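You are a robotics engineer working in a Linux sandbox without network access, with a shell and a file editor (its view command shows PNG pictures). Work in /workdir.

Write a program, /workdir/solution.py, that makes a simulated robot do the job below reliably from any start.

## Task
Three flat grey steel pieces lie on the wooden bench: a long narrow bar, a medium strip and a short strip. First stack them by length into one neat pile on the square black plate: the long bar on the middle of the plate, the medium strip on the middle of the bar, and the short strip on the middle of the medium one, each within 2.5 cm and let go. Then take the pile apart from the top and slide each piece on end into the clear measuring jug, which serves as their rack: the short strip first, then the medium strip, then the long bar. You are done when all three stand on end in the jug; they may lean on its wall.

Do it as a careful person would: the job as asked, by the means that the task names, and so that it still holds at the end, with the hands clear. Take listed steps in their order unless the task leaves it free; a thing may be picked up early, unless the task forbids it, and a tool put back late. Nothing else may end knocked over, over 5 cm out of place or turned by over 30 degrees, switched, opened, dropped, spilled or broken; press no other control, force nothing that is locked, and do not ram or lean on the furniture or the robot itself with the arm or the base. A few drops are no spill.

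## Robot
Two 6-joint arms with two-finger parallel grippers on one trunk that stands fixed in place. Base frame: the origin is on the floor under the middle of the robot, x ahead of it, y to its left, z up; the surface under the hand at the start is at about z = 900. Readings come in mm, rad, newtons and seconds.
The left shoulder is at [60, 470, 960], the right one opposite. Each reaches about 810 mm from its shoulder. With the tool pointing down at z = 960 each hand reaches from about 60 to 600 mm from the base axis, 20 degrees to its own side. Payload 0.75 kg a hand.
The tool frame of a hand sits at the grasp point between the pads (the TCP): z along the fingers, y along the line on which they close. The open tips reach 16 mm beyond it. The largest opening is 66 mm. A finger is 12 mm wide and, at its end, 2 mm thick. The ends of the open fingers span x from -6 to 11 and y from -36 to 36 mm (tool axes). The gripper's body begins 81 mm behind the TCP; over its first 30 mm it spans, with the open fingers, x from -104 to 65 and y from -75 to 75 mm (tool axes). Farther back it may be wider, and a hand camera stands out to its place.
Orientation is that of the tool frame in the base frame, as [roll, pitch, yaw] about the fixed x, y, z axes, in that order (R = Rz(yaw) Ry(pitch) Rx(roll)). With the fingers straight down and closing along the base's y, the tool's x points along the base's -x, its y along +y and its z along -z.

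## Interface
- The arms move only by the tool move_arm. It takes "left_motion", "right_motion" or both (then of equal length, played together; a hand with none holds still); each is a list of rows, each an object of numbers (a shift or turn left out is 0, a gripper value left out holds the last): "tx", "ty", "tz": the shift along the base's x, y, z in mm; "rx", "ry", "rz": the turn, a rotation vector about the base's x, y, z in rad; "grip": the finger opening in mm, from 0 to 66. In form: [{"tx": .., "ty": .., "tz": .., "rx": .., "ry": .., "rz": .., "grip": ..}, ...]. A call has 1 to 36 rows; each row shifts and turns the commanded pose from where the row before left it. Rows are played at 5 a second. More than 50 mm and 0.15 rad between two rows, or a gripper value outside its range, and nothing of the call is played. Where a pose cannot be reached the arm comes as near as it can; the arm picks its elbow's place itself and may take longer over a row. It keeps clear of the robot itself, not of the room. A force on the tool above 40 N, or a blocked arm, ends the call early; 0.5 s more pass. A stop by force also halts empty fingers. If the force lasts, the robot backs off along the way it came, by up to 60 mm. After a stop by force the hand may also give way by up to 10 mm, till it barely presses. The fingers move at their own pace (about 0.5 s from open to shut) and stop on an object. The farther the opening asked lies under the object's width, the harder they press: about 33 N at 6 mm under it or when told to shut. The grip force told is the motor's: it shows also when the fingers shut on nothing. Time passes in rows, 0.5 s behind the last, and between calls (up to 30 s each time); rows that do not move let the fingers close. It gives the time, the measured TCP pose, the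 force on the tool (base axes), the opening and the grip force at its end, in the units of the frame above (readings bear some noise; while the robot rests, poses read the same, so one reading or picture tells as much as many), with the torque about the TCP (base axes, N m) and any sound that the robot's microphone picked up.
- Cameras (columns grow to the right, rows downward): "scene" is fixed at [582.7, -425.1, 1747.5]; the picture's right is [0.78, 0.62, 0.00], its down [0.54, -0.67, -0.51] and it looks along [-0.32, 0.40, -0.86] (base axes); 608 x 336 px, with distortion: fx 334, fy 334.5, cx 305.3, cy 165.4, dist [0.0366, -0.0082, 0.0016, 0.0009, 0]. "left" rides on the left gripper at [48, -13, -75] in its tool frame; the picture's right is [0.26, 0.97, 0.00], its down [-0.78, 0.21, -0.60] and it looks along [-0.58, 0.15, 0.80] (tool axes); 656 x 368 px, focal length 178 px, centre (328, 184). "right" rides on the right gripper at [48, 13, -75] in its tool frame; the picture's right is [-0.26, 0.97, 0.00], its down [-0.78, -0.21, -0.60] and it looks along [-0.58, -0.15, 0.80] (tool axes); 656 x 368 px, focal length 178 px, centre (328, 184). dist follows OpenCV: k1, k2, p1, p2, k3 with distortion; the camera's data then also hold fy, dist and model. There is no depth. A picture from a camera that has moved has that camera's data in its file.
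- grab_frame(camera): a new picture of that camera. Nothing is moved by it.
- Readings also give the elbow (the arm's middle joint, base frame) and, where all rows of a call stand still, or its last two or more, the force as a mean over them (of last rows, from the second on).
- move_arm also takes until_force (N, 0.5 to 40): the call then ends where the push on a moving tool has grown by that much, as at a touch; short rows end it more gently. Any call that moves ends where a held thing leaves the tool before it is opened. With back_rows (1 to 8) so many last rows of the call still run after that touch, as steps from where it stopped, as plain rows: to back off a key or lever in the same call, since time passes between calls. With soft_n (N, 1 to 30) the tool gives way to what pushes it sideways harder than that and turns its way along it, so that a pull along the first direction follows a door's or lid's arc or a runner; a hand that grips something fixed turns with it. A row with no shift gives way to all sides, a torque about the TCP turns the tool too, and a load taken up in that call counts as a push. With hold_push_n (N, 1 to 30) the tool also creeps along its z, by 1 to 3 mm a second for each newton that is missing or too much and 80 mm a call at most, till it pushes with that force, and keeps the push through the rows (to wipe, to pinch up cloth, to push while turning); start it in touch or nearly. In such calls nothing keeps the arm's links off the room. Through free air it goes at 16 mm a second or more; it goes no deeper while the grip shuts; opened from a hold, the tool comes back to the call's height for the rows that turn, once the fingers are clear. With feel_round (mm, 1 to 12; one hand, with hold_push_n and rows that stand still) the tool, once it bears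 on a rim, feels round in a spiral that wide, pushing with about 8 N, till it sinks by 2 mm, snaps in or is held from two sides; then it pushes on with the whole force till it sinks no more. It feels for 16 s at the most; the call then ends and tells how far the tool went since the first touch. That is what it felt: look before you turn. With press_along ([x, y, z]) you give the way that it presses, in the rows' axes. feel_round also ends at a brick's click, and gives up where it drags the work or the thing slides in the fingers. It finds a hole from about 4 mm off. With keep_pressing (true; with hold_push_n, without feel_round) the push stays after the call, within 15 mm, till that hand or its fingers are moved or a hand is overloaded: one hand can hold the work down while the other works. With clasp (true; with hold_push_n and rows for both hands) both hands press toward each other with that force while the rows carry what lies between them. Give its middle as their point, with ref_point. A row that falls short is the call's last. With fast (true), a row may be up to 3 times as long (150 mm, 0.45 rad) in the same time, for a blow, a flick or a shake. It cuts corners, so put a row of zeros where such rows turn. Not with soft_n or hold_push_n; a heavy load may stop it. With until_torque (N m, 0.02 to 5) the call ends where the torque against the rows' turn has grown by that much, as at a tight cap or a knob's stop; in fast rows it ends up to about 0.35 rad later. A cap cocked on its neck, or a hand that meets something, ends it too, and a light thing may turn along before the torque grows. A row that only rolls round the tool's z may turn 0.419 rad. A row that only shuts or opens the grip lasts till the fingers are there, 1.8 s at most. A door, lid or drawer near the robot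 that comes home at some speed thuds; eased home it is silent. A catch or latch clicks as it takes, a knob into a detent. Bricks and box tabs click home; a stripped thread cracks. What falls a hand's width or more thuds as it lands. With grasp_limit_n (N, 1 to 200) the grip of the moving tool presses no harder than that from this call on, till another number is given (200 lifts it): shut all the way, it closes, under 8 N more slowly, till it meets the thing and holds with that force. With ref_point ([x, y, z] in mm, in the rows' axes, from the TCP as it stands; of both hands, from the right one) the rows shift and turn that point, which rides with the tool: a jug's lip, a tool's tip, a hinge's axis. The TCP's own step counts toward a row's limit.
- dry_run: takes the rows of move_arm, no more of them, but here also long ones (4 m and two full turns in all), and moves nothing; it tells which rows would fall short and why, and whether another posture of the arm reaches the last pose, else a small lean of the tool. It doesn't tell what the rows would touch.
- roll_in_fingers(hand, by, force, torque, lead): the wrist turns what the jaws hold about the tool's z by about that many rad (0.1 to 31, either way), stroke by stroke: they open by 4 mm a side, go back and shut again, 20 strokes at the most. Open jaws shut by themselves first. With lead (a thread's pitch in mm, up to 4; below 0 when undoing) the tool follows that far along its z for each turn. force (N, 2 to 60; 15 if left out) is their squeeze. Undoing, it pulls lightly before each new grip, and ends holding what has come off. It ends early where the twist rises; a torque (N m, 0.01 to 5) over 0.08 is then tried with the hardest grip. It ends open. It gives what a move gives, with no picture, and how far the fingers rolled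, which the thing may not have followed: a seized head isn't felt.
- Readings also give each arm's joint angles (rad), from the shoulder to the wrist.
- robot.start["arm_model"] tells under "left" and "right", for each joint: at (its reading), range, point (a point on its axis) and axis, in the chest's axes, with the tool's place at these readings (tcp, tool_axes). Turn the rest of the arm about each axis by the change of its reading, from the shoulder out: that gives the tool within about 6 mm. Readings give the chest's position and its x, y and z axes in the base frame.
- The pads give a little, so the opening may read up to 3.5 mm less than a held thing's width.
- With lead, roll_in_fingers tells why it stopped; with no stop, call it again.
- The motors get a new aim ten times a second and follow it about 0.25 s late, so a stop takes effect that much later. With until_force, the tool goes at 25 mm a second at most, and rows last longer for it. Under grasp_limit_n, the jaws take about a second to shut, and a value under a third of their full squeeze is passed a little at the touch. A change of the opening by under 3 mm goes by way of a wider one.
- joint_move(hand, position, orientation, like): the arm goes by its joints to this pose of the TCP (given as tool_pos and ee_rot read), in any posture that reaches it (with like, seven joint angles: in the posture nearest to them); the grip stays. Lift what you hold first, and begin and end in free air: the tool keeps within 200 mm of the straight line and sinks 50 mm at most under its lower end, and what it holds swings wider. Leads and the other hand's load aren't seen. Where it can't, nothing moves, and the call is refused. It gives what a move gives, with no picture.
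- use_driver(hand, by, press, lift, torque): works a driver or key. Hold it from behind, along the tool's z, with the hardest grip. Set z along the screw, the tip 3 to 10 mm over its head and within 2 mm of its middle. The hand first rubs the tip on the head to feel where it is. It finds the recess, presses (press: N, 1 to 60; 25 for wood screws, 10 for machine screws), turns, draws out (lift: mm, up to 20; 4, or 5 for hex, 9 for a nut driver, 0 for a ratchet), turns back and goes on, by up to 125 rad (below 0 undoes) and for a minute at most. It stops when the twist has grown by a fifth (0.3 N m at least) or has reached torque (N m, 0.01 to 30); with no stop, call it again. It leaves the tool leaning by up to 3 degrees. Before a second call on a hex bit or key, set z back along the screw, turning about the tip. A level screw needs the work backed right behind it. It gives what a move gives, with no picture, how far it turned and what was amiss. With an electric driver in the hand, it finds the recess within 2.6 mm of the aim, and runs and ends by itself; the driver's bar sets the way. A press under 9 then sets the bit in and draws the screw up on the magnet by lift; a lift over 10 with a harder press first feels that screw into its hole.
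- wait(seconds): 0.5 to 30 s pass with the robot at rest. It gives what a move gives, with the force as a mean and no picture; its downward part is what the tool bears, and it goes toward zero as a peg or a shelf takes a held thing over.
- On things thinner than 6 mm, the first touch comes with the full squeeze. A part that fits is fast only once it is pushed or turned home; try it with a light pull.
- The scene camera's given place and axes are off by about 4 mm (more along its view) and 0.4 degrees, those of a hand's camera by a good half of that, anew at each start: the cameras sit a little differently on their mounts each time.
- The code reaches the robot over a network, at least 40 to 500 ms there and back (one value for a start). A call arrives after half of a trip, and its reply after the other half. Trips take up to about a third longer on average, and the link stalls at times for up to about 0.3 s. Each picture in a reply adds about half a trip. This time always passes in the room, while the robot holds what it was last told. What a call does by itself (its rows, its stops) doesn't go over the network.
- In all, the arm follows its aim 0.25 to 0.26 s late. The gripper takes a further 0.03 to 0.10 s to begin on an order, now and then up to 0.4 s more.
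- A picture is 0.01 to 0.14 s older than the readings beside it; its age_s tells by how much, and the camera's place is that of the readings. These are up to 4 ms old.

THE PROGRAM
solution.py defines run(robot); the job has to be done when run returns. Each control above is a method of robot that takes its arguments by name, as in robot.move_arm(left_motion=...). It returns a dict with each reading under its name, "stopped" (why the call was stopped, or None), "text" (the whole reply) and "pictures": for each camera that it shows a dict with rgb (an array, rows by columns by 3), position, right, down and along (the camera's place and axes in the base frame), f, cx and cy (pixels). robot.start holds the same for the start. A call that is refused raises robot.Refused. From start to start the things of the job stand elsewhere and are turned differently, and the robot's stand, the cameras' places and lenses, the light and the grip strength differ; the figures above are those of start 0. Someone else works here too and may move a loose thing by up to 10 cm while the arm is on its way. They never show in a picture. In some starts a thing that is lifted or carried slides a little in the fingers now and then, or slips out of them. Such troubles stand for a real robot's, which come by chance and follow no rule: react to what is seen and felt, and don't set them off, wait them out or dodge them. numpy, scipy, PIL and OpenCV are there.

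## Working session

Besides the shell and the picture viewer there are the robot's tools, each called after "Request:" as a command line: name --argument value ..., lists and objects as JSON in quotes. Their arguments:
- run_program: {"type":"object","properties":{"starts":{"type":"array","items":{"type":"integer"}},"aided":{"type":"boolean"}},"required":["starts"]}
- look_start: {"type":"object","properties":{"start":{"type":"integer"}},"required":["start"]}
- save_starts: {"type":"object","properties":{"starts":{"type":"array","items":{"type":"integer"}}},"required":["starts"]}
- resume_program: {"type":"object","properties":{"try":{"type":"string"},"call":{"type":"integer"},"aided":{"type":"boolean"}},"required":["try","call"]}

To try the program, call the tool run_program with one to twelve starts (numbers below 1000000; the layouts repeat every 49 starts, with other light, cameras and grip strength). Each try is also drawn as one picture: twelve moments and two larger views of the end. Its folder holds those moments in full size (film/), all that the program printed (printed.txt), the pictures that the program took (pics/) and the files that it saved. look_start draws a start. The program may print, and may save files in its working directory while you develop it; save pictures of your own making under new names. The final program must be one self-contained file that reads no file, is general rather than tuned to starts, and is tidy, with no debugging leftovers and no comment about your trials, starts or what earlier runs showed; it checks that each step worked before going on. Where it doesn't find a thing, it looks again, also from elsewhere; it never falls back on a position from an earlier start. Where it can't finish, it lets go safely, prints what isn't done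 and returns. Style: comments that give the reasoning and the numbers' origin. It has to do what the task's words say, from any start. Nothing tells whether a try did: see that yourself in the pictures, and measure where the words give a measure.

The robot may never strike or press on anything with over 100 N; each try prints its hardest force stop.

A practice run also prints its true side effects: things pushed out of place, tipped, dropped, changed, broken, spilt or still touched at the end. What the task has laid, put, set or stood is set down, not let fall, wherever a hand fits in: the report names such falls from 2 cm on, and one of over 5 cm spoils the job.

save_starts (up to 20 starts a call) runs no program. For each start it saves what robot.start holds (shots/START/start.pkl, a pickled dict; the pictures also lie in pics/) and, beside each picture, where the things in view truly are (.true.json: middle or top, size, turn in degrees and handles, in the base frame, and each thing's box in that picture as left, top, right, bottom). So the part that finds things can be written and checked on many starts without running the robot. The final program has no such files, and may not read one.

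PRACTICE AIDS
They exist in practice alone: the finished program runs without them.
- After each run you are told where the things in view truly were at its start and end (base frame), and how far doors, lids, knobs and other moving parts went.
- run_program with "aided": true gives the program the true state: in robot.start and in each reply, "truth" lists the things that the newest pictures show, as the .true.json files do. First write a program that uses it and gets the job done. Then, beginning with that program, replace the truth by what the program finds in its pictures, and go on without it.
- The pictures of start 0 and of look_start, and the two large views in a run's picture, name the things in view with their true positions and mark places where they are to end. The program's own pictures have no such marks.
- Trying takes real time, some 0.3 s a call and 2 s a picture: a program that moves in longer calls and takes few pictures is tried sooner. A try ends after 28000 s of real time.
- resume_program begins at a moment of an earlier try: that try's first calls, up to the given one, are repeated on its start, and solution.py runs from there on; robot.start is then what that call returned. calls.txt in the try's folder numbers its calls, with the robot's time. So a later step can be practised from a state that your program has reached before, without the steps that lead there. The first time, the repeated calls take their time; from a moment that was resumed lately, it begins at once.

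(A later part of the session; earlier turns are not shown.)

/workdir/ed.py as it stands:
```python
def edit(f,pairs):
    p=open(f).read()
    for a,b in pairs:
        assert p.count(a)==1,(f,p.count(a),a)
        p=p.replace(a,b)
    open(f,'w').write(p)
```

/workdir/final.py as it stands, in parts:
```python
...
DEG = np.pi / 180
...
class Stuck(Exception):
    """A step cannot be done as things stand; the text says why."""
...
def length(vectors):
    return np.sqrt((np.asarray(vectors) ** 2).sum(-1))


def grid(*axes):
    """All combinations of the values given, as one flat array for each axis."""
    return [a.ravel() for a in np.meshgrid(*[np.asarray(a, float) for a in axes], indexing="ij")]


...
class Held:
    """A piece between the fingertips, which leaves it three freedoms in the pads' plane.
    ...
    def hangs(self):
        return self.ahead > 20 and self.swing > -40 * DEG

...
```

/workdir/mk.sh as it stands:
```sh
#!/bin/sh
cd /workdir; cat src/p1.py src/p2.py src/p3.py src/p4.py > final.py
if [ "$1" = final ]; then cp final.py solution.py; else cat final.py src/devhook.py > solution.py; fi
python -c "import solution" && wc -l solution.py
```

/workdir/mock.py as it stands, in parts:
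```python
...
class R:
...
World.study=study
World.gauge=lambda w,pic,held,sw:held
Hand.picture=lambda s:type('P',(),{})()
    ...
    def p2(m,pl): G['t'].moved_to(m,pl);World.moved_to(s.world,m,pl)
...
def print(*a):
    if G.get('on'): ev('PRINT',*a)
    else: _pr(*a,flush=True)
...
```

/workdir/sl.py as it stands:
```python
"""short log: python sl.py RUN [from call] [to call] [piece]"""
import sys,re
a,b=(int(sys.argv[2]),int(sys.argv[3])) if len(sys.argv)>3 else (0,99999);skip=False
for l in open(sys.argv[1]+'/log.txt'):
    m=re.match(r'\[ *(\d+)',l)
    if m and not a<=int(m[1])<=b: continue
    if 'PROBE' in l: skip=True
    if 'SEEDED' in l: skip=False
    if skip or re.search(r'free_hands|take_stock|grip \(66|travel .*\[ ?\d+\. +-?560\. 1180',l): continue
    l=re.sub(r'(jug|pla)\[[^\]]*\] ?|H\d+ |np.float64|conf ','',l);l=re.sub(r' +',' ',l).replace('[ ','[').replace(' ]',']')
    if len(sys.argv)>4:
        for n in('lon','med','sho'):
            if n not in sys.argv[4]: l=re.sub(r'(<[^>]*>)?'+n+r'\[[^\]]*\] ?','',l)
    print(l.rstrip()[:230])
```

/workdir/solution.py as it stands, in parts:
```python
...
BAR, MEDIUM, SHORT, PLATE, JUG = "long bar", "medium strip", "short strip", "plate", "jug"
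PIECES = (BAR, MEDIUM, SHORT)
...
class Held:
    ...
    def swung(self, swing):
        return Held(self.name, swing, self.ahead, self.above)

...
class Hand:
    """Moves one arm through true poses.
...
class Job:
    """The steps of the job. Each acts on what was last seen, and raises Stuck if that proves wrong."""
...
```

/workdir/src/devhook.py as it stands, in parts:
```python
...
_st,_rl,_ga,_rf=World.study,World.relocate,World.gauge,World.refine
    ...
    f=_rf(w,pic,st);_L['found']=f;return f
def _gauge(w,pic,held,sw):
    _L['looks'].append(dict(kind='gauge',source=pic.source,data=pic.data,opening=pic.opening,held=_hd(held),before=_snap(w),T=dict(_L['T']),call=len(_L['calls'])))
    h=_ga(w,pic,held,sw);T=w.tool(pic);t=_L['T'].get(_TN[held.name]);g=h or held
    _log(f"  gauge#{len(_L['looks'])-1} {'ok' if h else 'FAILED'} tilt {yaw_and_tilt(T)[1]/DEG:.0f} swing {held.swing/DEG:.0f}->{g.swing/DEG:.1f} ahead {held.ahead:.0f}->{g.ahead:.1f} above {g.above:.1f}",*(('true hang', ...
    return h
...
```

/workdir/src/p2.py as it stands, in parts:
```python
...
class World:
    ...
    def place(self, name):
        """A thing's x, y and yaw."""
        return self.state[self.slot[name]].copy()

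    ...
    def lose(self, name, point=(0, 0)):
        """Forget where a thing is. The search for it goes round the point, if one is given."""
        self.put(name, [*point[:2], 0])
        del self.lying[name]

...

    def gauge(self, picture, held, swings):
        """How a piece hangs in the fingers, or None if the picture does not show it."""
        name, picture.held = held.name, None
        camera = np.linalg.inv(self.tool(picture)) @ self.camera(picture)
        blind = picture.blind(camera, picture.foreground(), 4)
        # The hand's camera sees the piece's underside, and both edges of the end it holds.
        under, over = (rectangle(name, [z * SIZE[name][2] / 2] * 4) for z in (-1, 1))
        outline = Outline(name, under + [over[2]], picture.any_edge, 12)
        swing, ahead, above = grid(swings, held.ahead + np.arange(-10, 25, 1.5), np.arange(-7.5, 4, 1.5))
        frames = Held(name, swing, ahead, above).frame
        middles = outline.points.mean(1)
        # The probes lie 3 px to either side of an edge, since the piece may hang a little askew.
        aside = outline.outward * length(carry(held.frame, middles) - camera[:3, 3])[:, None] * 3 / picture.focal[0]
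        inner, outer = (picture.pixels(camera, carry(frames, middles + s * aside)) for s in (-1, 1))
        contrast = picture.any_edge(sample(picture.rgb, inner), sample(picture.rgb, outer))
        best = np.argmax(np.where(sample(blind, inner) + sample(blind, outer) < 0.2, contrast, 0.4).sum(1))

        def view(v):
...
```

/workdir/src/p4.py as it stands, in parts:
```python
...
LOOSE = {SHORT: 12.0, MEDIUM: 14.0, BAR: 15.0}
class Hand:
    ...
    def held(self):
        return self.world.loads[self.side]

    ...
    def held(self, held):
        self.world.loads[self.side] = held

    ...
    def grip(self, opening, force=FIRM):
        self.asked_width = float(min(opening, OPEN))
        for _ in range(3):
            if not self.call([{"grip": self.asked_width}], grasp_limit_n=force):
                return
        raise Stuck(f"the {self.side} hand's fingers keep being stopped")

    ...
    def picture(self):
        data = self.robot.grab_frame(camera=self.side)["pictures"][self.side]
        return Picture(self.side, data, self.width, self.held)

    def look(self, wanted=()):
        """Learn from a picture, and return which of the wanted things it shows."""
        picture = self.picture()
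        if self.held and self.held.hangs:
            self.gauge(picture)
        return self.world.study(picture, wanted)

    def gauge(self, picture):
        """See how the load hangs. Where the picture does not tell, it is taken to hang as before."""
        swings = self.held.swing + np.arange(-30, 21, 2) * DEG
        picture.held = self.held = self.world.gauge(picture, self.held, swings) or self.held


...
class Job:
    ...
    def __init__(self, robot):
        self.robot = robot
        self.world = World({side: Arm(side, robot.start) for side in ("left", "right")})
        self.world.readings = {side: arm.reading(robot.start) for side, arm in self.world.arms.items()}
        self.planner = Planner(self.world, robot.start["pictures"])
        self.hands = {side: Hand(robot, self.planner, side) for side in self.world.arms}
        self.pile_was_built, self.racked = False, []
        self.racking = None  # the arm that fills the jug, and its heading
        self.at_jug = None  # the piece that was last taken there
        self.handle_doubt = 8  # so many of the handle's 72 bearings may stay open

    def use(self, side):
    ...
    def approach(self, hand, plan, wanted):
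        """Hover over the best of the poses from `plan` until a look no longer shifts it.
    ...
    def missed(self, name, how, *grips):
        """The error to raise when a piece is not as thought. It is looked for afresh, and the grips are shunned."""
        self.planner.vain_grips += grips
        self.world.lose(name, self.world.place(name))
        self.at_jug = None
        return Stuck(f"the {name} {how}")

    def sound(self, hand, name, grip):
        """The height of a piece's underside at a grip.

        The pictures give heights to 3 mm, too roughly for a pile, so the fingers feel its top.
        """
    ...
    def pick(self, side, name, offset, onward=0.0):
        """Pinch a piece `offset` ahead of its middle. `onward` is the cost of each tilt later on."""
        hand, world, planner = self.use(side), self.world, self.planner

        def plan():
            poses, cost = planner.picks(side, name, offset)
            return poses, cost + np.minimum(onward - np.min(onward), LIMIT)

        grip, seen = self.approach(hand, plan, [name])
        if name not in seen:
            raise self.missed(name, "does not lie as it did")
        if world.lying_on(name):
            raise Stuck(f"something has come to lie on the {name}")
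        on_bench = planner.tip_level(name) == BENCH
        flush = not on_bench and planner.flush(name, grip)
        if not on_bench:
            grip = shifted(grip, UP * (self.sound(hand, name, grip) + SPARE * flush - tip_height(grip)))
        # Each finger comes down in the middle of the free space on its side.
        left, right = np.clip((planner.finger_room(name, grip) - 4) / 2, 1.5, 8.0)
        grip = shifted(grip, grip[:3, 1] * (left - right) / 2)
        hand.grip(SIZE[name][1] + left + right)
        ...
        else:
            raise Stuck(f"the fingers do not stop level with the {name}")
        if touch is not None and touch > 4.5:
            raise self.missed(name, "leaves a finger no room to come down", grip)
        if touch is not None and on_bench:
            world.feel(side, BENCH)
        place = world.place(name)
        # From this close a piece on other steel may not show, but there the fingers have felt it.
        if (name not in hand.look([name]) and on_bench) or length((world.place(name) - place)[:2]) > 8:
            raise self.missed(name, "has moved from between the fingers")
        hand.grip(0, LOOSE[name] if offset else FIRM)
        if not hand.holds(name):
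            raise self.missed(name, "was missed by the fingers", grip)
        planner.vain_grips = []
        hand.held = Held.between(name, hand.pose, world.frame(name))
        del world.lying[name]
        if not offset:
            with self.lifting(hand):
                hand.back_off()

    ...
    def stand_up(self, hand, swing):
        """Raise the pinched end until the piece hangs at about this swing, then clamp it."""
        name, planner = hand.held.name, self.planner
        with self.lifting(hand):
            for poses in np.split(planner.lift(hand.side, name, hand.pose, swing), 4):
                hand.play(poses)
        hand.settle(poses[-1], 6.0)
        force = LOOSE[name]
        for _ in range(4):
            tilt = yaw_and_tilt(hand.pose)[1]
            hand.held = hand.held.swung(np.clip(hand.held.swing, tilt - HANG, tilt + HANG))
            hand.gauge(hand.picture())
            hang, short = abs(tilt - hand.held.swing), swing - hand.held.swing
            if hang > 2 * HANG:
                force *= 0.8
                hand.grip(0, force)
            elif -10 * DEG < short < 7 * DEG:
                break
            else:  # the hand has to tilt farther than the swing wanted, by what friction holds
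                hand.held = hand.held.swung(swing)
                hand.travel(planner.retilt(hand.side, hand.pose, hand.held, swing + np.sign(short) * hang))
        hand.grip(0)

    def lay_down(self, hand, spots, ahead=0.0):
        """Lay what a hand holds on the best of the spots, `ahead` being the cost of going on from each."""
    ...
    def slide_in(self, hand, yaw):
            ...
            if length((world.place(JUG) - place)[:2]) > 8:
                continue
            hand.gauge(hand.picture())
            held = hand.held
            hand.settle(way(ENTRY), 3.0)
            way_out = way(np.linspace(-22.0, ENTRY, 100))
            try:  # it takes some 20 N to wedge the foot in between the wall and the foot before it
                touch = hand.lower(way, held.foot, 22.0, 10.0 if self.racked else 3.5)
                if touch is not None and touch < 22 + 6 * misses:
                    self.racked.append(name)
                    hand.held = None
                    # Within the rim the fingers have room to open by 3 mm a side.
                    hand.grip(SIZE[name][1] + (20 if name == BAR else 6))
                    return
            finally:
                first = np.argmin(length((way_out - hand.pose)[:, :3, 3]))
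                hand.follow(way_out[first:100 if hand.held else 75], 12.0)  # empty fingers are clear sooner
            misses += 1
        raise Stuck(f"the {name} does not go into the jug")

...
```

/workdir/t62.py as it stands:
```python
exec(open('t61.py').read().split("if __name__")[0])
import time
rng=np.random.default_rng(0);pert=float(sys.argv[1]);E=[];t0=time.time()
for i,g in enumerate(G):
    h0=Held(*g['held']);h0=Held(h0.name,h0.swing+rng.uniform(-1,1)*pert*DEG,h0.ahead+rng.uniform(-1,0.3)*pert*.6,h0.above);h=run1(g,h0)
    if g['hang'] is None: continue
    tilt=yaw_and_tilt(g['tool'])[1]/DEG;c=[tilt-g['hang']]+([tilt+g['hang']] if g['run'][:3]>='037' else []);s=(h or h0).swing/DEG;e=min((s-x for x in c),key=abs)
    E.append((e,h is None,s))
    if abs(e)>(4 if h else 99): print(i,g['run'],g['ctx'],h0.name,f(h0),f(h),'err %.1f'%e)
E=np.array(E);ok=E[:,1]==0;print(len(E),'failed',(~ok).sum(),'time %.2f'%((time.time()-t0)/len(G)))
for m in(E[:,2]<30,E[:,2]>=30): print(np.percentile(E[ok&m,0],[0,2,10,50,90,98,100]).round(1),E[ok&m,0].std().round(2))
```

View /workdir/dev/a.png

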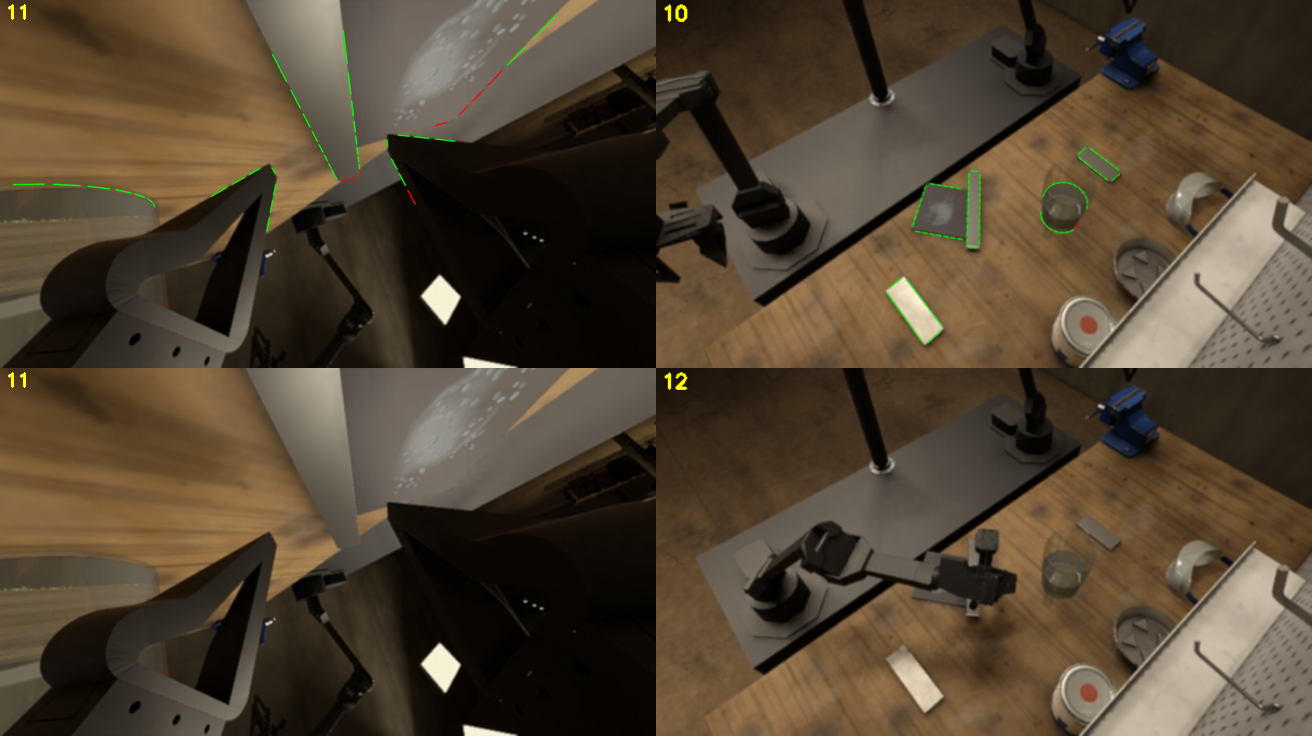

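```bash
cd /workdir; export OMP_NUM_THREADS=1; python - <<'E'
from ed import edit
edit('src/p4.py',[('''        """See how the load hangs. Where the picture does not tell, it is taken to hang as before."""
        swings = self.held.swing + np.arange(-30, 21, 2) * DEG
        picture.held = self.held = self.world.gauge(picture, self.held, swings) or self.held
''','''        """See how the load hangs, and return whether it shows. If not, it is taken to hang as before."""
        gauged = self.world.gauge(picture, self.held)
        picture.held = self.held = gauged or self.held
        return gauged is not None
'''),('''        self.at_jug = None  # the piece that was last taken there
''','''        self.at_jug = None  # the piece that was last taken there
        self.missed_at = np.zeros(3)
'''),('''        self.planner.vain_grips += grips
        self.world.lose(name, self.world.place(name))
        self.at_jug = None
        return Stuck(f"the {name} {how}")
''','''        self.planner.vain_grips += grips
        self.at_jug, self.missed_at = None, self.world.place(name)
        self.world.lose(name, self.missed_at)
        return Stuck(f"the {name} {how}")

    def gone(self, name, seen):
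        """Whether a piece has left its place. One that was found again where it was missed is just hard to see."""
        return name not in seen and length((self.world.place(name) - self.missed_at)[:2]) > 5
'''),('''        grip, seen = self.approach(hand, plan, [name])
        if name not in seen:
''','''        grip, seen = self.approach(hand, plan, [name])
        if self.gone(name, seen):
'''),("if (name not in hand.look([name]) and on_bench) or","if (self.gone(name, hand.look([name])) and on_bench) or"),
('''        planner.vain_grips = []
        hand.held = Held.between''','''        planner.vain_grips, self.missed_at = [], np.zeros(3)
        hand.held = Held.between'''),
('''[name])
        if name not in seen:
            raise self.missed(name, "does not lie as it did")
        _, shift''','''[name])
        if self.gone(name, seen):
            raise self.missed(name, "does not lie as it did")
        _, shift'''),
('''                if touch is not None and touch < 22 + 6 * misses:
''','''                # A foot that catches on the rim turns the piece in the fingers. Held loosely, it turns back.
                if not hand.gauge(hand.picture()) and misses < 3:
                    hand.grip(0, LOOSE[name])
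                elif touch is not None and touch < 22 + 6 * misses:
'''),('''            misses += 1
''','''            hand.grip(0)
            misses += 1
''')])
edit('src/p2.py',[("def gauge(self, picture, held, swings):","def gauge(self, picture, held):"),
('''        swing, ahead, above = grid(swings, held.ahead + np.arange(-10, 25, 1.5), np.arange(-7.5, 4, 1.5))
''','''        swing, ahead, above = grid(held.swing + np.arange(-30, 27, 2) * DEG, held.ahead + np.arange(-10, 25, 1.5),
                                   np.arange(-10.5, 4, 1.5))
''')])
edit('src/devhook.py',[("def _gauge(w,pic,held,sw):","def _gauge(w,pic,held):"),("h=_ga(w,pic,held,sw)","h=_ga(w,pic,held)")])
edit('mock.py',[("World.gauge=lambda w,pic,held,sw:held","World.gauge=lambda w,pic,held:held")])
E
python t62.py 0 > o1.txt & python t62.py 20 > o2.txt; wait; cat o1.txt o2.txt; ./mk.sh; python mock.py 0 6 1 | tail -8; grep -n "def in_jug" -A45 src/p3.py
```

```text
234 failed 0 time 0.07
[-1.7 -1.2 -0.7 -0.1  0.6  0.8  1.8] 0.53
[-2.2 -1.4 -1.1 -0.4  0.2  0.9  1.6] 0.58
234 failed 0 time 0.07
[-2.1 -0.9 -0.6 -0.   0.5  1.   1.5] 0.51
[-1.9 -1.4 -1.2 -0.5  0.1  0.9  2.1] 0.58
2409 solution.py
0 ok picks 9 calls 223 room -1 slide_in/follow z1021 w56 t30 strain 22  12s  the right hand cannot get to its place.
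1 ok picks 7 calls 189 room 1 stand_up z961 w50 t14 strain 20  7s 
2 ok picks 6 calls 169 room -9  z1014 w50 t51 strain 57  3s 
355:    def in_jug(self, held, yaw, height, entry_lean, pinched, foot=FOOT):
356-        """Poses that have a hanging piece's foot at these heights on its way into the jug."""
357-        lean = (pinched - foot) / (SIZE[held.name][0] - INSET[held.name])
358-        part = np.clip((np.asarray(height) - JUG_FLOOR) / (JUG_RIM + 25 - JUG_FLOOR), 0, 1)
359-        points = self.world.frame(JUG)[:3, 3] + heading(yaw) * foot + UP * np.asarray(height)[..., None]
360-        return hand_pose(points, yaw, held.swing - lean - (entry_lean - lean) * part, held.foot)
361-
362-    def slide_in(self, side, held, yaw):
363-        """The cost of sliding a hanging piece into the jug, the lean at which it enters, and where its pinch goes.
364-
365-        Far from the shoulder the hand cannot get high enough over the jug, so the foot goes first.
366-        """
367-        entries, pinches = grid(np.arange(0, -41, -10) * DEG, PINCHES)
368-        T = self.in_jug(held, np.asarray(yaw)[..., None, None], np.linspace(JUG_FLOOR, JUG_RIM + 30, 5),
369-                        entries[:, None], pinches[:, None])
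370-        cost = self.cost(side, T, SIZE[held.name][1] + 6, held, hollow=True, room=12).max(-1)
371-        cost += (pinches - PINCHES[0]) / 4 - entries * 25
372-        return cost.min(-1), entries[np.argmin(cost, -1)], pinches[np.argmin(cost, -1)]
373-
374-    def best_swing(self, side, name, yaw):
375-        """The swing at which a piece goes into the jug best, and the cost of that."""
376-        swings = np.arange(20, 70, 7) * DEG
377-        cost = np.array([self.slide_in(side, Held(name, swing, -self.end_offset(name), 0.0), yaw)[0] + swing * 20
378-                         for swing in swings])
379-        return cost.min(0), swings[np.argmin(cost, 0)]
380-
381-    def rack_yaw(self, side):
382-        """The cost of racking all three with this arm, and the hand's heading for it."""
383-        yaws = self.world.arms[side].bearing(self.world.place(JUG)) + np.arange(-4, 5) * 12 * DEG
384-        cost = sum(self.best_swing(side, name, yaws)[0] for name in PIECES) + np.abs(np.arange(-4, 5))
385-        return cost.min(), yaws[np.argmin(cost)]
386-
387-    # -- viewpoints and ways
388-
389-    def floor_room(self, T, held):
390-        """How high the fingertips and their load are over the flat things."""
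391-        load = [carry(held.frame, body(held.name, (3, 2, 1)))] if held else []
392-        points = carry(T, np.concatenate([FINGERTIP[2:4], *load]))
393-        return (points[..., 2] - self.world.ground(points, margin=45)).min(-1)
394-
395-    @staticmethod
396-    def astray(T, held):
397-        """The cost of leaving the bench's middle, for the robot's mast or for the clutter at the back."""
398-        if not held:
399-            return over(length(T[..., :2, 3]), 240, 130)
400-        points = carry(T @ held.frame, body(held.name, (3, 1, 1)))
```

```bash
cd /workdir; export OMP_NUM_THREADS=1; ./mk.sh; cat >> solution.py <<'E'
_F=dict(n=None,armed=False)
_si=Job.slide_in
def _si2(job,hand,yaw):
    if _F['n'] is None: _F['n']=(PIECES+(BAR,'',''))[int(abs(job.robot.start['left_tool_pos'][0])*10)%6]
    if hand.held.name==_F['n']: _F['armed'],_F['n']=True,''
    return _si(job,hand,yaw)
Job.slide_in=_si2
_hg=Hand.gauge
def _hg2(hand,pic):
    r=_hg(hand,pic)
    if _F['armed']:
        _F['armed']=False;hand.held=hand.held.swung(hand.held.swing-28*DEG);print('TEST wrong hang',hand.held.name)
    return r
Hand.gauge=_hg2
E
python -c "import solution"; (python t35.py 0 > o1.txt 2>&1; python t35.py 1 > o2.txt 2>&1) > /dev/null 2>&1 &
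sleep 1; tail -12 mock.py
```

```text
2409 solution.py
    s,T=load(i);t=World({h:Arm(h,s) for h in('left','right')})
    for n in (PLATE,JUG)+PIECES: t.put(n,tplace(T,n),1.)
    t.handle_votes=-20.*(np.abs(wrap(BEARINGS-t.place(JUG)[2]))>6*DEG)
    q='-n' not in sys.argv;G.update(j=set(),sw='',rw='',ex={},t=t,rng=np.random.default_rng(seed*100+i),ev=[],calls=0,room=99.,strain=0.,picks=0,slip=.02*q,moves=2*q,on=True);t0=time.time()
    try: run(R(s))
    except Exception: ev(traceback.format_exc())
    G['on']=False;ok=any('Done' in e for e in G['ev'])
    other=[e for e in G['ev'] if 'PRINT' in e and not any(k in e for k in('Done','slipped','has moved from'))]
    if not ok or other or G['room']<3 or G['strain']>100 or G['picks']>10 or '-v' in sys.argv: print(i,'ok' if ok else 'FAIL','picks',G['picks'],'calls',G['calls'],'room %.0f %s strain %.0f %s'%(G['room'],G['rw']*(G['room']<3),G['strain'],G['sw']*(G['strain']>100)),'%.0fs'%(time.time()-t0),'drag'*any('drag' in e for e in G['ev']),*[o[20:] for o in other[:2]])
    if G['ex'] and '-x' in sys.argv: print(i,'picks',G['picks'],*['%s %.1f/%.0f'%(k,*v) for k,v in G['ex'].items()])
    if not ok or '-v' in sys.argv:
        for e in ([e for e in G['ev'] if 'JUMBLE' in e][-1:]+G['ev'][-2:] if '-j' in sys.argv and '-v' not in sys.argv else G['ev'][-(60 if '-v' in sys.argv else 14):]): print('     ',e[-600:])
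```

Request:
run_program --starts '[44,21,1,5,8,12,19,23,27,33,38,46]' --aided true

```text
start 44: the program ran to its end; ended at 519 s after 478 calls; force stops 0; side effects: none; picture: runs/043_start44/film.png
truly, at the start (base frame, mm): sawn flat bar middle [487.0, -22.0, 905.0], turned 180.0 degrees; scaly cover plate middle [460.0, 122.0, 903.0], turned -13.0 degrees; long butt strip middle [330.0, -107.0, 904.0], turned 180.0 degrees; short butt strip middle [427.0, 481.0, 904.0], turned 180.0 degrees; water jug middle [376.0, 334.0, 972.0], turned 153.0 degrees
truly, at the end (base frame, mm): sawn flat bar middle [410.0, 316.0, 1005.0], turned 154.0 degrees; scaly cover plate middle [460.0, 122.0, 903.0], turned -13.0 degrees; long butt strip middle [398.0, 323.0, 969.0], turned 153.0 degrees; water jug middle [380.0, 333.0, 972.0], turned 151.0 degrees; vice jaw middle [255.0, 820.0, 970.0], slid to -0.0 (shut 0.0, open 80.0); vice screw bar middle [180.0, 820.0, 946.0], turned to -0.0 degrees (shut 0.0, open 200.0)
truly, parts that move: vice jaw slides from 0 (shut) to 80 (open) mm: -0 at the start, -0 to -0 on the way, -0 at the end; vice screw bar turns from 0 (shut) to 200 (open) degrees: -0 at the start, -0 to -0 on the way, -0 at the end
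[369] TEST wrong hang medium strip
[517] Done: the pile was built, and all three pieces stand in the jug.
END ('lon', 124, 911.0, 19) ('med', 124, 904.0, 6) ('sho', 126, 904.0, 9)
calls 478 looks 53 cpu 18

start 21: the program ran to its end; ended at 575 s after 424 calls; force stops 0; side effects: none; picture: runs/043_start21/film.png
truly, at the start (base frame, mm): sawn flat bar middle [475.0, -256.0, 905.0], turned -180.0 degrees; scaly cover plate middle [325.0, -127.0, 903.0], turned -142.0 degrees; long butt strip middle [476.0, -331.0, 904.0], turned -180.0 degrees; short butt strip middle [492.0, 282.0, 904.0], turned -180.0 degrees; water jug middle [534.0, 72.0, 972.0], turned -72.0 degrees; lid middle [750.0, -110.0, 1019.0], turned -180.0 degrees
truly, at the end (base frame, mm): sawn flat bar middle [541.0, 77.0, 1001.0], turned 140.0 degrees; scaly cover plate middle [325.0, -127.0, 903.0], turned -142.0 degrees; long butt strip middle [535.0, 81.0, 971.0], turned 139.0 degrees; short butt strip middle [538.0, 79.0, 957.0], turned -41.0 degrees; vice jaw middle [255.0, 670.0, 970.0], slid to -0.0 (shut 0.0, open 80.0); vice screw bar middle [180.0, 670.0, 946.0], turned to -0.0 degrees (shut 0.0, open 200.0)
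truly, parts that move: vice jaw slides from 0 (shut) to 80 (open) mm: -0 at the start, -0 to -0 on the way, -0 at the end; vice screw bar turns from 0 (shut) to 200 (open) degrees: -0 at the start, -0 to -0 on the way, -0 at the end
[82] Trying again: the long bar has slipped out of the fingers.
[572] Done: the pile was built, and all three pieces stand in the jug.
END ('lon', 121, 904.0, 15) ('med', 121, 904.0, 8) ('sho', 123, 904.0, 11)
calls 424 looks 48 cpu 13

start 1: the program ran to its end; ended at 568 s after 514 calls; force stops 0; side effects: none; picture: runs/043_start1/film.png
truly, at the start (base frame, mm): sawn flat bar middle [375.0, -52.0, 905.0], turned 180.0 degrees; scaly cover plate middle [421.0, 67.0, 903.0], turned -7.0 degrees; long butt strip middle [486.0, -132.0, 904.0], turned 180.0 degrees; short butt strip middle [381.0, 456.0, 904.0], turned 180.0 degrees; water jug middle [416.0, 296.0, 972.0], turned 121.0 degrees; vice jaw middle [255.0, 720.0, 970.0], slid to -0.0 (shut 0.0, open 80.0); safety goggles middle [760.0, 400.0, 937.0], turned -90.0 degrees; vice screw bar middle [180.0, 720.0, 946.0], turned to -0.0 degrees (shut 0.0, open 200.0); steel offcut middle [737.0, 183.0, 918.0], turned -110.0 degrees
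truly, at the end (base frame, mm): sawn flat bar middle [440.0, 277.0, 1003.0], turned 154.0 degrees; scaly cover plate middle [421.0, 67.0, 903.0], turned -7.0 degrees; long butt strip middle [430.0, 279.0, 970.0], turned -27.0 degrees; short butt strip middle [432.0, 271.0, 955.0], turned -27.0 degrees; vice jaw middle [255.0, 720.0, 970.0], slid to -0.0 (shut 0.0, open 80.0); vice screw bar middle [180.0, 720.0, 946.0], turned to -0.0 degrees (shut 0.0, open 200.0); water jug middle [417.0, 296.0, 972.0], turned 120.0 degrees
truly, parts that move: vice jaw slides from 0 (shut) to 80 (open) mm: -0 at the start, -0 to -0 on the way, -0 at the end; vice screw bar turns from 0 (shut) to 200 (open) degrees: -0 at the start, -0 to -0 on the way, -0 at the end; left fitting bench drawer slides from 0 (shut) to 415 (open) mm: 0 at the start, 0 to 0 on the way, 0 at the end
[390] TEST wrong hang medium strip
[390] Trying again: the left arm does not reach so far.
[566] Done: the pile was built, and all three pieces stand in the jug.
END ('lon', 122, 906.0, 17) ('med', 122, 904.0, 7) ('sho', 125, 904.0, 14)
calls 514 looks 56 cpu 17

start 5: the program ran to its end; ended at 482 s after 388 calls; force stops 0; side effects: none; picture: runs/043_start5/film.png
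truly, at the start (base frame, mm): sawn flat bar middle [394.0, -193.0, 905.0], turned 180.0 degrees; scaly cover plate middle [403.0, -3.0, 903.0], turned 81.0 degrees; long butt strip middle [467.0, -268.0, 904.0], turned 180.0 degrees; short butt strip middle [423.0, 315.0, 904.0], turned 180.0 degrees; jug top [368.0, 193.0, 904.0], turned 15.0 degrees; water jug middle [382.0, 197.0, 972.0], turned 15.0 degrees
truly, at the end (base frame, mm): sawn flat bar middle [382.0, 181.0, 1001.0], turned -43.0 degrees; scaly cover plate middle [403.0, -3.0, 903.0], turned 81.0 degrees; long butt strip middle [377.0, 186.0, 971.0], turned -43.0 degrees; water jug middle [385.0, 195.0, 972.0], turned 15.0 degrees
truly, parts that move: vice jaw slides from 0 (shut) to 80 (open) mm: -0 at the start, -0 to -0 on the way, -0 at the end
[480] Done: the pile was built, and all three pieces stand in the jug.
END ('lon', 120, 904.0, 15) ('med', 120, 904.0, 7) ('sho', 127, 904.0, 7)
calls 388 looks 47 cpu 16

start 8: the program ran to its end; ended at 785 s after 664 calls; force stops 3, the hardest at 58 N; side effects: none; picture: runs/043_start8/film.png
truly, at the start (base frame, mm): sawn flat bar middle [363.0, -189.0, 905.0], turned 180.0 degrees; scaly cover plate middle [477.0, -68.0, 903.0], turned -5.0 degrees; long butt strip middle [376.0, -280.0, 904.0], turned 180.0 degrees; short butt strip middle [532.0, 314.0, 904.0], turned 180.0 degrees; jug top [432.0, 126.0, 904.0], turned -149.0 degrees; water jug middle [420.0, 118.0, 972.0], turned -149.0 degrees
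truly, at the end (base frame, mm): sawn flat bar middle [446.0, 115.0, 1001.0], turned 136.0 degrees; scaly cover plate middle [477.0, -68.0, 903.0], turned -5.0 degrees; long butt strip middle [440.0, 120.0, 971.0], turned 136.0 degrees; short butt strip middle [443.0, 118.0, 957.0], turned -45.0 degrees; vice jaw middle [255.0, 770.0, 970.0], slid to -0.0 (shut 0.0, open 80.0); vice screw bar middle [180.0, 770.0, 946.0], turned to -0.0 degrees (shut 0.0, open 200.0)
truly, parts that move: vice jaw slides from 0 (shut) to 80 (open) mm: -0 at the start, -0 to -0 on the way, -0 at the end; vice screw bar turns from 0 (shut) to 200 (open) degrees: -0 at the start, -0 to -0 on the way, -0 at the end; right fitting bench drawer slides from 0 (shut) to 415 (open) mm: 0 at the start, 0 to 0 on the way, 0 at the end; left fitting bench drawer slides from 0 (shut) to 415 (open) mm: 0 at the start, 0 to 0 on the way, 0 at the end
[209] Trying again: the short strip has slipped out of the fingers.
[600] Trying again: the long bar has slipped out of the fingers.
[648] TEST wrong hang long bar
[648] Trying again: the left arm does not reach so far.
[691] Trying again: the long bar does not lie where it was put.
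[784] Done: the pile was built, and all three pieces stand in the jug.
END ('lon', 121, 904.0, 15) ('med', 121, 904.0, 7) ('sho', 123, 904.0, 11)
calls 664 looks 70 cpu 28

start 12: the program ran to its end; ended at 808 s after 555 calls; force stops 10, the hardest at 54 N; side effects: none; picture: runs/043_start12/film.png
truly, at the start (base frame, mm): sawn flat bar middle [516.0, -243.0, 905.0], turned 180.0 degrees; scaly cover plate middle [427.0, -117.0, 903.0], turned -98.0 degrees; long butt strip middle [533.0, -408.0, 904.0], turned 180.0 degrees; short butt strip middle [345.0, 179.0, 904.0], turned 180.0 degrees; water jug middle [478.0, 60.0, 972.0], turned -166.0 degrees
truly, at the end (base frame, mm): sawn flat bar middle [506.0, 49.0, 1007.0], turned -43.0 degrees; scaly cover plate middle [427.0, -117.0, 903.0], turned -97.0 degrees; long butt strip middle [496.0, 60.0, 969.0], turned -43.0 degrees; short butt strip middle [499.0, 57.0, 955.0], turned -43.0 degrees
truly, parts that move: vice jaw slides from 0 (shut) to 80 (open) mm: -0 at the start, -0 to -0 on the way, -0 at the end
[70] Trying again: the long bar does not lie as it did.
[549] TEST wrong hang long bar
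[549] Trying again: the left arm does not reach so far.
[592] Trying again: the left arm is blocked.
[619] Trying again: the long bar does not come to stand on the bench.
[645] Trying again: the long bar does not come to stand on the bench.
[711] Trying again: the long bar does not lie where it was put.
[805] Done: the pile was built, and all three pieces stand in the jug.
END ('lon', 123, 912.0, 19) ('med', 123, 904.0, 4) ('sho', 126, 904.0, 9)
calls 555 looks 52 cpu 18

start 19: the program ran to its end; ended at 498 s after 442 calls; force stops 2, the hardest at 44 N; side effects: none; picture: runs/043_start19/film.png
truly, at the start (base frame, mm): sawn flat bar middle [454.0, -119.0, 905.0], turned 180.0 degrees; scaly cover plate middle [356.0, -20.0, 903.0], turned 180.0 degrees; long butt strip middle [506.0, -206.0, 904.0], turned 180.0 degrees; short butt strip middle [421.0, 422.0, 904.0], turned 180.0 degrees; water jug middle [495.0, 137.0, 972.0], turned 5.0 degrees; right fitting bench drawer middle [498.0, -129.0, 778.0], slid to 0.0 (shut 0.0, open 415.0)
truly, at the end (base frame, mm): sawn flat bar middle [493.0, 116.0, 1006.0], turned 136.0 degrees; scaly cover plate middle [356.0, -20.0, 903.0], turned -180.0 degrees; long butt strip middle [486.0, 129.0, 969.0], turned 145.0 degrees; short butt strip middle [489.0, 127.0, 955.0], turned -34.0 degrees; vice jaw middle [305.0, 820.0, 970.0], slid to -0.0 (shut 0.0, open 80.0); vice screw bar middle [230.0, 820.0, 946.0], turned to -0.0 degrees (shut 0.0, open 200.0)
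truly, parts that move: right fitting bench drawer slides from 0 (shut) to 415 (open) mm: 0 at the start, 0 to 0 on the way, 0 at the end; vice jaw slides from 0 (shut) to 80 (open) mm: -0 at the start, -0 to -0 on the way, -0 at the end; vice screw bar turns from 0 (shut) to 200 (open) degrees: -0 at the start, -0 to -0 on the way, -0 at the end
[372] TEST wrong hang long bar
[372] Trying again: the left arm does not reach so far.
[412] Trying again: the long bar does not lie where it was put.
[496] Done: the pile was built, and all three pieces stand in the jug.
END ('lon', 123, 910.0, 19) ('med', 123, 904.0, 5) ('sho', 125, 904.0, 8)
calls 442 looks 53 cpu 15

start 23: the program ran to its end; ended at 428 s after 386 calls; force stops 0; side effects: none; picture: runs/043_start23/film.png
truly, at the start (base frame, mm): sawn flat bar middle [525.0, -156.0, 905.0], turned -180.0 degrees; scaly cover plate middle [440.0, -35.0, 903.0], turned -97.0 degrees; long butt strip middle [496.0, -281.0, 904.0], turned -180.0 degrees; short butt strip middle [443.0, 378.0, 904.0], turned -180.0 degrees; water jug middle [368.0, 164.0, 972.0], turned -60.0 degrees; bench grinder wheels middle [550.0, -1080.0, 1025.0], turned to 0.0 degrees (shut 0.0, open 180.0)
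truly, at the end (base frame, mm): sawn flat bar middle [380.0, 162.0, 1001.0], turned -41.0 degrees; scaly cover plate middle [440.0, -35.0, 903.0], turned -97.0 degrees; long butt strip middle [374.0, 167.0, 971.0], turned -43.0 degrees; short butt strip middle [377.0, 164.0, 957.0], turned -43.0 degrees
truly, parts that move: bench grinder wheels turns from 0 (shut) to 180 (open) degrees: 0 at the start, 0 to 0 on the way, 0 at the end; vice jaw slides from 0 (shut) to 80 (open) mm: -0 at the start, -0 to -0 on the way, -0 at the end; vice screw bar turns from 0 (shut) to 200 (open) degrees: -0 at the start, -0 to -0 on the way, -0 at the end
[108] Trying again: the medium strip has slipped out of the fingers.
[426] Done: the pile was built, and all three pieces stand in the jug.
END ('lon', 121, 904.0, 14) ('med', 121, 904.0, 7) ('sho', 123, 904.0, 11)
calls 386 looks 46 cpu 17

start 27: the program ran to its end; ended at 666 s after 502 calls; force stops 0; side effects: none; picture: runs/043_start27/film.png
truly, at the start (base frame, mm): sawn flat bar middle [347.0, -61.0, 905.0], turned -180.0 degrees; scaly cover plate middle [493.0, 69.0, 903.0], turned 136.0 degrees; long butt strip middle [379.0, -164.0, 904.0], turned -180.0 degrees; short butt strip middle [389.0, 390.0, 904.0], turned -180.0 degrees; water jug middle [435.0, 241.0, 972.0], turned 0.0 degrees
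truly, at the end (base frame, mm): sawn flat bar middle [442.0, 230.0, 1007.0], turned -30.0 degrees; scaly cover plate middle [493.0, 69.0, 903.0], turned 136.0 degrees; long butt strip middle [429.0, 236.0, 969.0], turned -32.0 degrees; short butt strip middle [432.0, 234.0, 955.0], turned -32.0 degrees; water jug middle [440.0, 239.0, 972.0], turned 0.0 degrees
truly, parts that move: vice jaw slides from 0 (shut) to 80 (open) mm: -0 at the start, -0 to -0 on the way, -0 at the end; vice screw bar turns from 0 (shut) to 200 (open) degrees: -0 at the start, -0 to -0 on the way, -0 at the end; right fitting bench drawer slides from 0 (shut) to 415 (open) mm: 0 at the start, 0 to 0 on the way, 0 at the end
[383] Trying again: the medium strip has slipped out of the fingers.
[482] TEST wrong hang medium strip
[482] Trying again: the left arm does not reach so far.
[490] Trying again: the medium strip has slipped out of the fingers.
[664] Done: the pile was built, and all three pieces stand in the jug.
END ('lon', 123, 912.0, 18) ('med', 57, 904.0, 4) ('sho', 126, 904.0, 8)
calls 502 looks 63 cpu 30

start 33: the program ran to its end; ended at 452 s after 384 calls; force stops 0; side effects: none; picture: runs/043_start33/film.png
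truly, at the start (base frame, mm): sawn flat bar middle [401.0, -116.0, 905.0], turned 180.0 degrees; scaly cover plate middle [373.0, 60.0, 903.0], turned 118.0 degrees; long butt strip middle [441.0, -171.0, 904.0], turned 180.0 degrees; short butt strip middle [301.0, 337.0, 904.0], turned 180.0 degrees; water jug middle [509.0, 243.0, 972.0], turned 10.0 degrees; steel offcut middle [735.0, 237.0, 918.0], turned 30.0 degrees
truly, at the end (base frame, mm): sawn flat bar middle [509.0, 229.0, 1006.0], turned 147.0 degrees; scaly cover plate middle [373.0, 60.0, 903.0], turned 118.0 degrees; long butt strip middle [500.0, 238.0, 969.0], turned 151.0 degrees; short butt strip middle [503.0, 236.0, 955.0], turned -29.0 degrees; water jug middle [510.0, 244.0, 972.0], turned 10.0 degrees
truly, parts that move: vice jaw slides from 0 (shut) to 80 (open) mm: -0 at the start, -0 to -0 on the way, -0 at the end; right fitting bench drawer slides from 0 (shut) to 415 (open) mm: 0 at the start, 0 to 0 on the way, 0 at the end
[145] Trying again: the short strip does not lie as it did.
[449] Done: the pile was built, and all three pieces stand in the jug.
END ('lon', 123, 910.0, 18) ('med', 123, 904.0, 5) ('sho', 125, 904.0, 9)
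calls 384 looks 44 cpu 13

start 38: the program ran to its end; ended at 1563 s after 892 calls; force stops 0; side effects: butt right on the floor; picture: runs/043_start38/film.png
truly, at the start (base frame, mm): sawn flat bar middle [437.0, -369.0, 905.0], turned -180.0 degrees; scaly cover plate middle [450.0, -218.0, 903.0], turned -151.0 degrees; long butt strip middle [370.0, -435.0, 904.0], turned -180.0 degrees; short butt strip middle [406.0, 189.0, 904.0], turned -180.0 degrees; water jug middle [378.0, 33.0, 972.0], turned 35.0 degrees; right fitting bench drawer middle [498.0, -179.0, 778.0], slid to 0.0 (shut 0.0, open 415.0)
truly, at the end (base frame, mm): sawn flat bar middle [450.0, -218.0, 911.0], turned -180.0 degrees; scaly cover plate middle [450.0, -218.0, 903.0], turned -151.0 degrees; long butt strip middle [452.0, -217.0, 920.0], turned -180.0 degrees; vice jaw middle [305.0, 770.0, 970.0], slid to -0.0 (shut 0.0, open 80.0); sanding block middle [750.0, -524.0, 915.0], turned -180.0 degrees
truly, parts that move: right fitting bench drawer slides from 0 (shut) to 415 (open) mm: 0 at the start, 0 to 0 on the way, 0 at the end; vice jaw slides from 0 (shut) to 80 (open) mm: -0 at the start, -0 to -0 on the way, -0 at the end; left fitting bench drawer slides from 0 (shut) to 415 (open) mm: 0 at the start, 0 to 0 on the way, 0 at the end; vice screw bar turns from 0 (shut) to 200 (open) degrees: -0 at the start, -0 to -0 on the way, -0 at the end
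[490] Trying again: not found: short strip.
[736] Trying again: not found: short strip.
[919] Trying again: not found: short strip.
[1140] Trying again: not found: short strip.
[1340] Trying again: not found: short strip.
[1555] Given up: not found: short strip. Not done: building the pile, standing the short strip in the jug, standing the medium strip in the jug, standing the long bar in the jug.
END ('lon', 0, 906.0, 256) ('med', 0, 916.0, 256) ('sho', 180, 0.0, 702)
calls 892 looks 150 cpu 221

start 46: the program ran to its end; ended at 560 s after 464 calls; force stops 0; side effects: none; picture: runs/043_start46/film.png
truly, at the start (base frame, mm): sawn flat bar middle [510.0, -76.0, 905.0], turned -180.0 degrees; scaly cover plate middle [347.0, 47.0, 903.0], turned 106.0 degrees; long butt strip middle [347.0, -171.0, 904.0], turned -180.0 degrees; short butt strip middle [473.0, 454.0, 904.0], turned -180.0 degrees; jug top [339.0, 294.0, 904.0], turned -27.0 degrees; water jug middle [352.0, 287.0, 972.0], turned -27.0 degrees; right fitting bench drawer middle [448.0, -179.0, 778.0], slid to 0.0 (shut 0.0, open 415.0); steel offcut middle [737.0, 233.0, 918.0], turned -110.0 degrees; steel offcut middle [735.0, 187.0, 918.0], turned 30.0 degrees
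truly, at the end (base frame, mm): sawn flat bar middle [357.0, 285.0, 1001.0], turned 148.0 degrees; scaly cover plate middle [347.0, 47.0, 903.0], turned 106.0 degrees; long butt strip middle [351.0, 289.0, 971.0], turned 148.0 degrees; water jug middle [358.0, 287.0, 972.0], turned -23.0 degrees
truly, parts that move: right fitting bench drawer slides from 0 (shut) to 415 (open) mm: 0 at the start, 0 to 0 on the way, 0 at the end; vice jaw slides from 0 (shut) to 80 (open) mm: -0 at the start, -0 to -0 on the way, -0 at the end; vice screw bar turns from 0 (shut) to 200 (open) degrees: -0 at the start, -0 to -0 on the way, -0 at the end
[81] Trying again: the long bar has slipped out of the fingers.
[149] Trying again: the medium strip has moved from between the fingers.
[374] TEST wrong hang medium strip
[558] Done: the pile was built, and all three pieces stand in the jug.
END ('lon', 121, 904.0, 14) ('med', 121, 904.0, 7) ('sho', 123, 904.0, 10)
calls 464 looks 47 cpu 13
```

```bash
cd /workdir; python sl.py runs/043_start38 0 260 | tail -60; tail -5 o1.txt o2.txt
```

```text
[159 216] look#21 left cam [0.2 2. -0.4] f,jug,med,sho seen sho lon[-0.9 -2.2 0.1] med[-0.9 -1.9 0.] sho[-2.3 2. 0.8] 0.1s
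[160 218] grip (3,) -> 2.6
[169 227] lower -> 0.5 off [0.8 0. 0.6] el 99
[174 234] look#22 left cam [-0. -0.6 -0.2] f sho=0.15/161 seen lon[-0.9 -2.1 0.1] med[-0.9 -1.9 0.] <[900. -0. 0.] t180 z0.0>sho[263.4 -472.1 24.8] 0.2s
[178 243] look#23 scene cam [-0.1 -0.1 -0.] jug,lon,med,pla sho=0.48 seen jug,lon,med,pla lon[-2.9 -2.1 0.1] med[-2.1 -2. 0.2] 0.2s
[181 250] travel left [200. 180. 1210.] yt[-29. 10.] off [1.1 -0. -1.2] room 216 el 56
[182 250] look#24 left cam [-0.7 -1.1 -0.1] f,jug sho=0.25 seen lon[-2.9 -2.1 0.1] med[-2.1 -2.1 0.2] 0.2s
[184 253] travel left [200. 180. 1130.] yt[-29. -10.] off [1.4 0.9 0.2] room 155 el 66
[185 253] look#25 left cam [0.3 -0.5 0.8] f,jug,med,pla sho=0.25 seen lon[-3. -2.1 0.1] med[-1.4 -2. 0.2] 0.3s
[185 253] heap short strip -inf/3
[185 253] untangle set() lon[-3. -2.1 0.1] med[-1.4 -2. 0.2]
[188 257] travel left [280. 270. 1210.] yt[-77. 10.] off [-1.6 0.7 -0.8] room 245 el 63
[189 257] look#26 left cam [-0.2 1.7 -1.] f,jug,med,pla sho=0.42 seen lon[-3. -2.1 0.1] med[-1.5 -1.9 0.2] 0.2s
[189 257] heap short strip -inf/4
[189 257] untangle set() lon[-3. -2.1 0.1] med[-1.5 -1.9 0.2]
[192 262] travel left [280. 180. 1050.] yt[-88. 30.] off [-1.2 1.1 2.8] room 97 el 100
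[193 262] look#27 left cam [0.5 1.4 -0.7] f,jug sho=0.25 seen lon[-3. -2.1 0.1] med[-1.4 -1.9 0.2] 0.3s
[193 262] heap short strip -inf/4
[193 262] untangle set() lon[-3. -2.1 0.1] med[-1.4 -1.9 0.2]
[199 276] travel right [200. -90. 1130.] yt[70. 30.] off [1. -0.9 -0.1] room 126 el 81
[200 276] look#28 right cam [-2.7 0.4 1.3] f,jug,med,pla sho=0.25 seen lon[-3. -2.1 0.1] med[-1. -1.6 0.3] 0.2s
[200 276] heap short strip -inf/4
[200 276] untangle set() lon[-3. -2.1 0.1] med[-1. -1.6 0.3]
[206 291] travel left [280. 180. 1210.] yt[-88. 10.] off [-1.2 -0.3 -1.4] room 178 el 46
[207 291] look#29 left cam [0.1 0.2 0.7] f,jug,lon,med,pla sho=0.43 seen lon[-2.2 -2. 0.] med[-1.2 -1.5 0.3] 0.2s
[207 291] heap short strip -inf/4
[207 291] untangle set() lon[-2.2 -2. 0.] med[-1.2 -1.5 0.3]
[211 299] look#30 scene cam [-0.2 -0.1 -0.1] jug,lon,med,pla sho=0.27 seen lon[-2.6 -2. 0.1] med[-1.2 -1.7 0.3] 0.5s
[214 307] travel left [360. 270. 1210.] yt[-69. 10.] off [-1.1 -0.8 -2.3] room 225 el 48
[215 307] look#31 left cam [-0.8 -0.4 0.3] f,jug,med sho=0.63 seen lon[-2.6 -2. 0.1] med[-1.2 -1.6 0.3] 0.6s
[215 307] heap short strip 0.88/4 [463.4 -216.5 0.9] [924. -0. -0.]
[215 307] untangle set() lon[-2.6 -2. 0.1] med[-1.2 -1.6 0.3]
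[221 322] travel right [360. -270. 1210.] yt[34. 10.] off [1.4 -1.2 1.1] room 255 el 47
[222 322] look#32 right cam [1.6 0.6 -0.6] f,jug,lon,med,pla sho=0.35 seen lon[-1.9 -2. 0.] med[-1.2 -1.7 0.2] 0.6s
[222 322] heap short strip 1.04/4 [462.6 -216.5 0.9] [924. 0. 0.]
[222 322] untangle set() lon[-1.9 -2. 0.] med[-1.2 -1.7 0.2]
[228 336] travel left [440. 90. 1130.] yt[-45. 30.] off [-1.2 -3.8 2.] room 69 el 46
[229 336] look#33 left cam [2.3 -1. 1.1] f,med,pla sho=0.26 seen lon[-1.7 -1.9 0.1] med[-1.3 -1.7 0.2] 1.4s
[229 336] heap short strip 0.72/4 [464.5 -221.9 10.5] [924. 0. 0.]
[229 336] untangle set() lon[-1.7 -1.9 0.1] med[-1.3 -1.7 0.2]
[232 345] travel left [280. 360. 1210.] yt[-27. 10.] off [1.1 0.3 4.2] room 299 el 71
[233 345] look#34 left cam [-1.5 0.1 -1.3] f sho=0.37 seen lon[-1.8 -1.9 0.1] med[-1.3 -1.7 0.2] 0.6s
[233 345] heap short strip 0.90/4 [460.4 -215.4 22.2] [924. -0. -0.]
[233 345] untangle set() lon[-1.8 -1.9 0.1] med[-1.3 -1.7 0.2]
[239 356] travel right [520. -180. 1050.] yt[32. 30.] off [2.2 2.1 0.3] room 139 el 62
[240 356] look#35 right cam [-0.4 -0.4 -0.5] f,lon sho=0.29 seen lon[-1.7 -1.7 0.2] med[-1.3 -1.7 0.2] 1.2s
[240 356] heap short strip 0.54/4 [434.2 -209.7 12.5] [924. -0. 0.]
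[240 356] untangle set() lon[-1.7 -1.7 0.2] med[-1.3 -1.7 0.2]
[246 370] travel left [440. 180. 1050.] yt[-72. 30.] off [2.3 1.5 -0.3] room 64 el 76
[247 370] look#36 left cam [1.3 1.3 -1.2] f,jug,med,pla sho=0.34 seen lon[-1.7 -1.7 0.2] med[-1.3 -1.7 0.3] 1.3s
[247 370] heap short strip 0.77/4 [426.7 -162. 23.4] [915.7 -6.2 -13.8]
[247 370] untangle set() lon[-1.7 -1.7 0.2] med[-1.3 -1.7 0.3]
[253 383] travel right [280. -360. 1210.] yt[27. 10.] off [0.7 1.2 1.1] room 335 el 71
[254 383] look#37 right cam [0.3 0.5 0.1] f,lon,med,pla sho=0.37 seen lon[-1.8 -1.7 0.3] med[-1.3 -1.7 0.2] 0.6s
[254 383] heap short strip 0.62/4 [435.3 -253.3 73.7] [921.3 14.4 4.8]
[254 383] untangle set() lon[-1.8 -1.7 0.3] med[-1.3 -1.7 0.2]
[257 389] travel right [440. -270. 1130.] yt[28. 30.] off [1.8 -0.2 -2.8] room 220 el 77
[258 389] look#38 right cam [0.5 -0.5 -0.] f,lon,med,pla sho=0.34 seen lon[-1.7 -2.1 -0.] med[-1.2 -1.7 0.2] 0.6s
[258 389] heap short strip 0.66/4 [463.8 -232.4 13.7] [924. 0. 0.]
[258 389] untangle set() lon[-1.7 -2.1 -0.] med[-1.2 -1.7 0.2]tail: option used in invalid context -- 5
```

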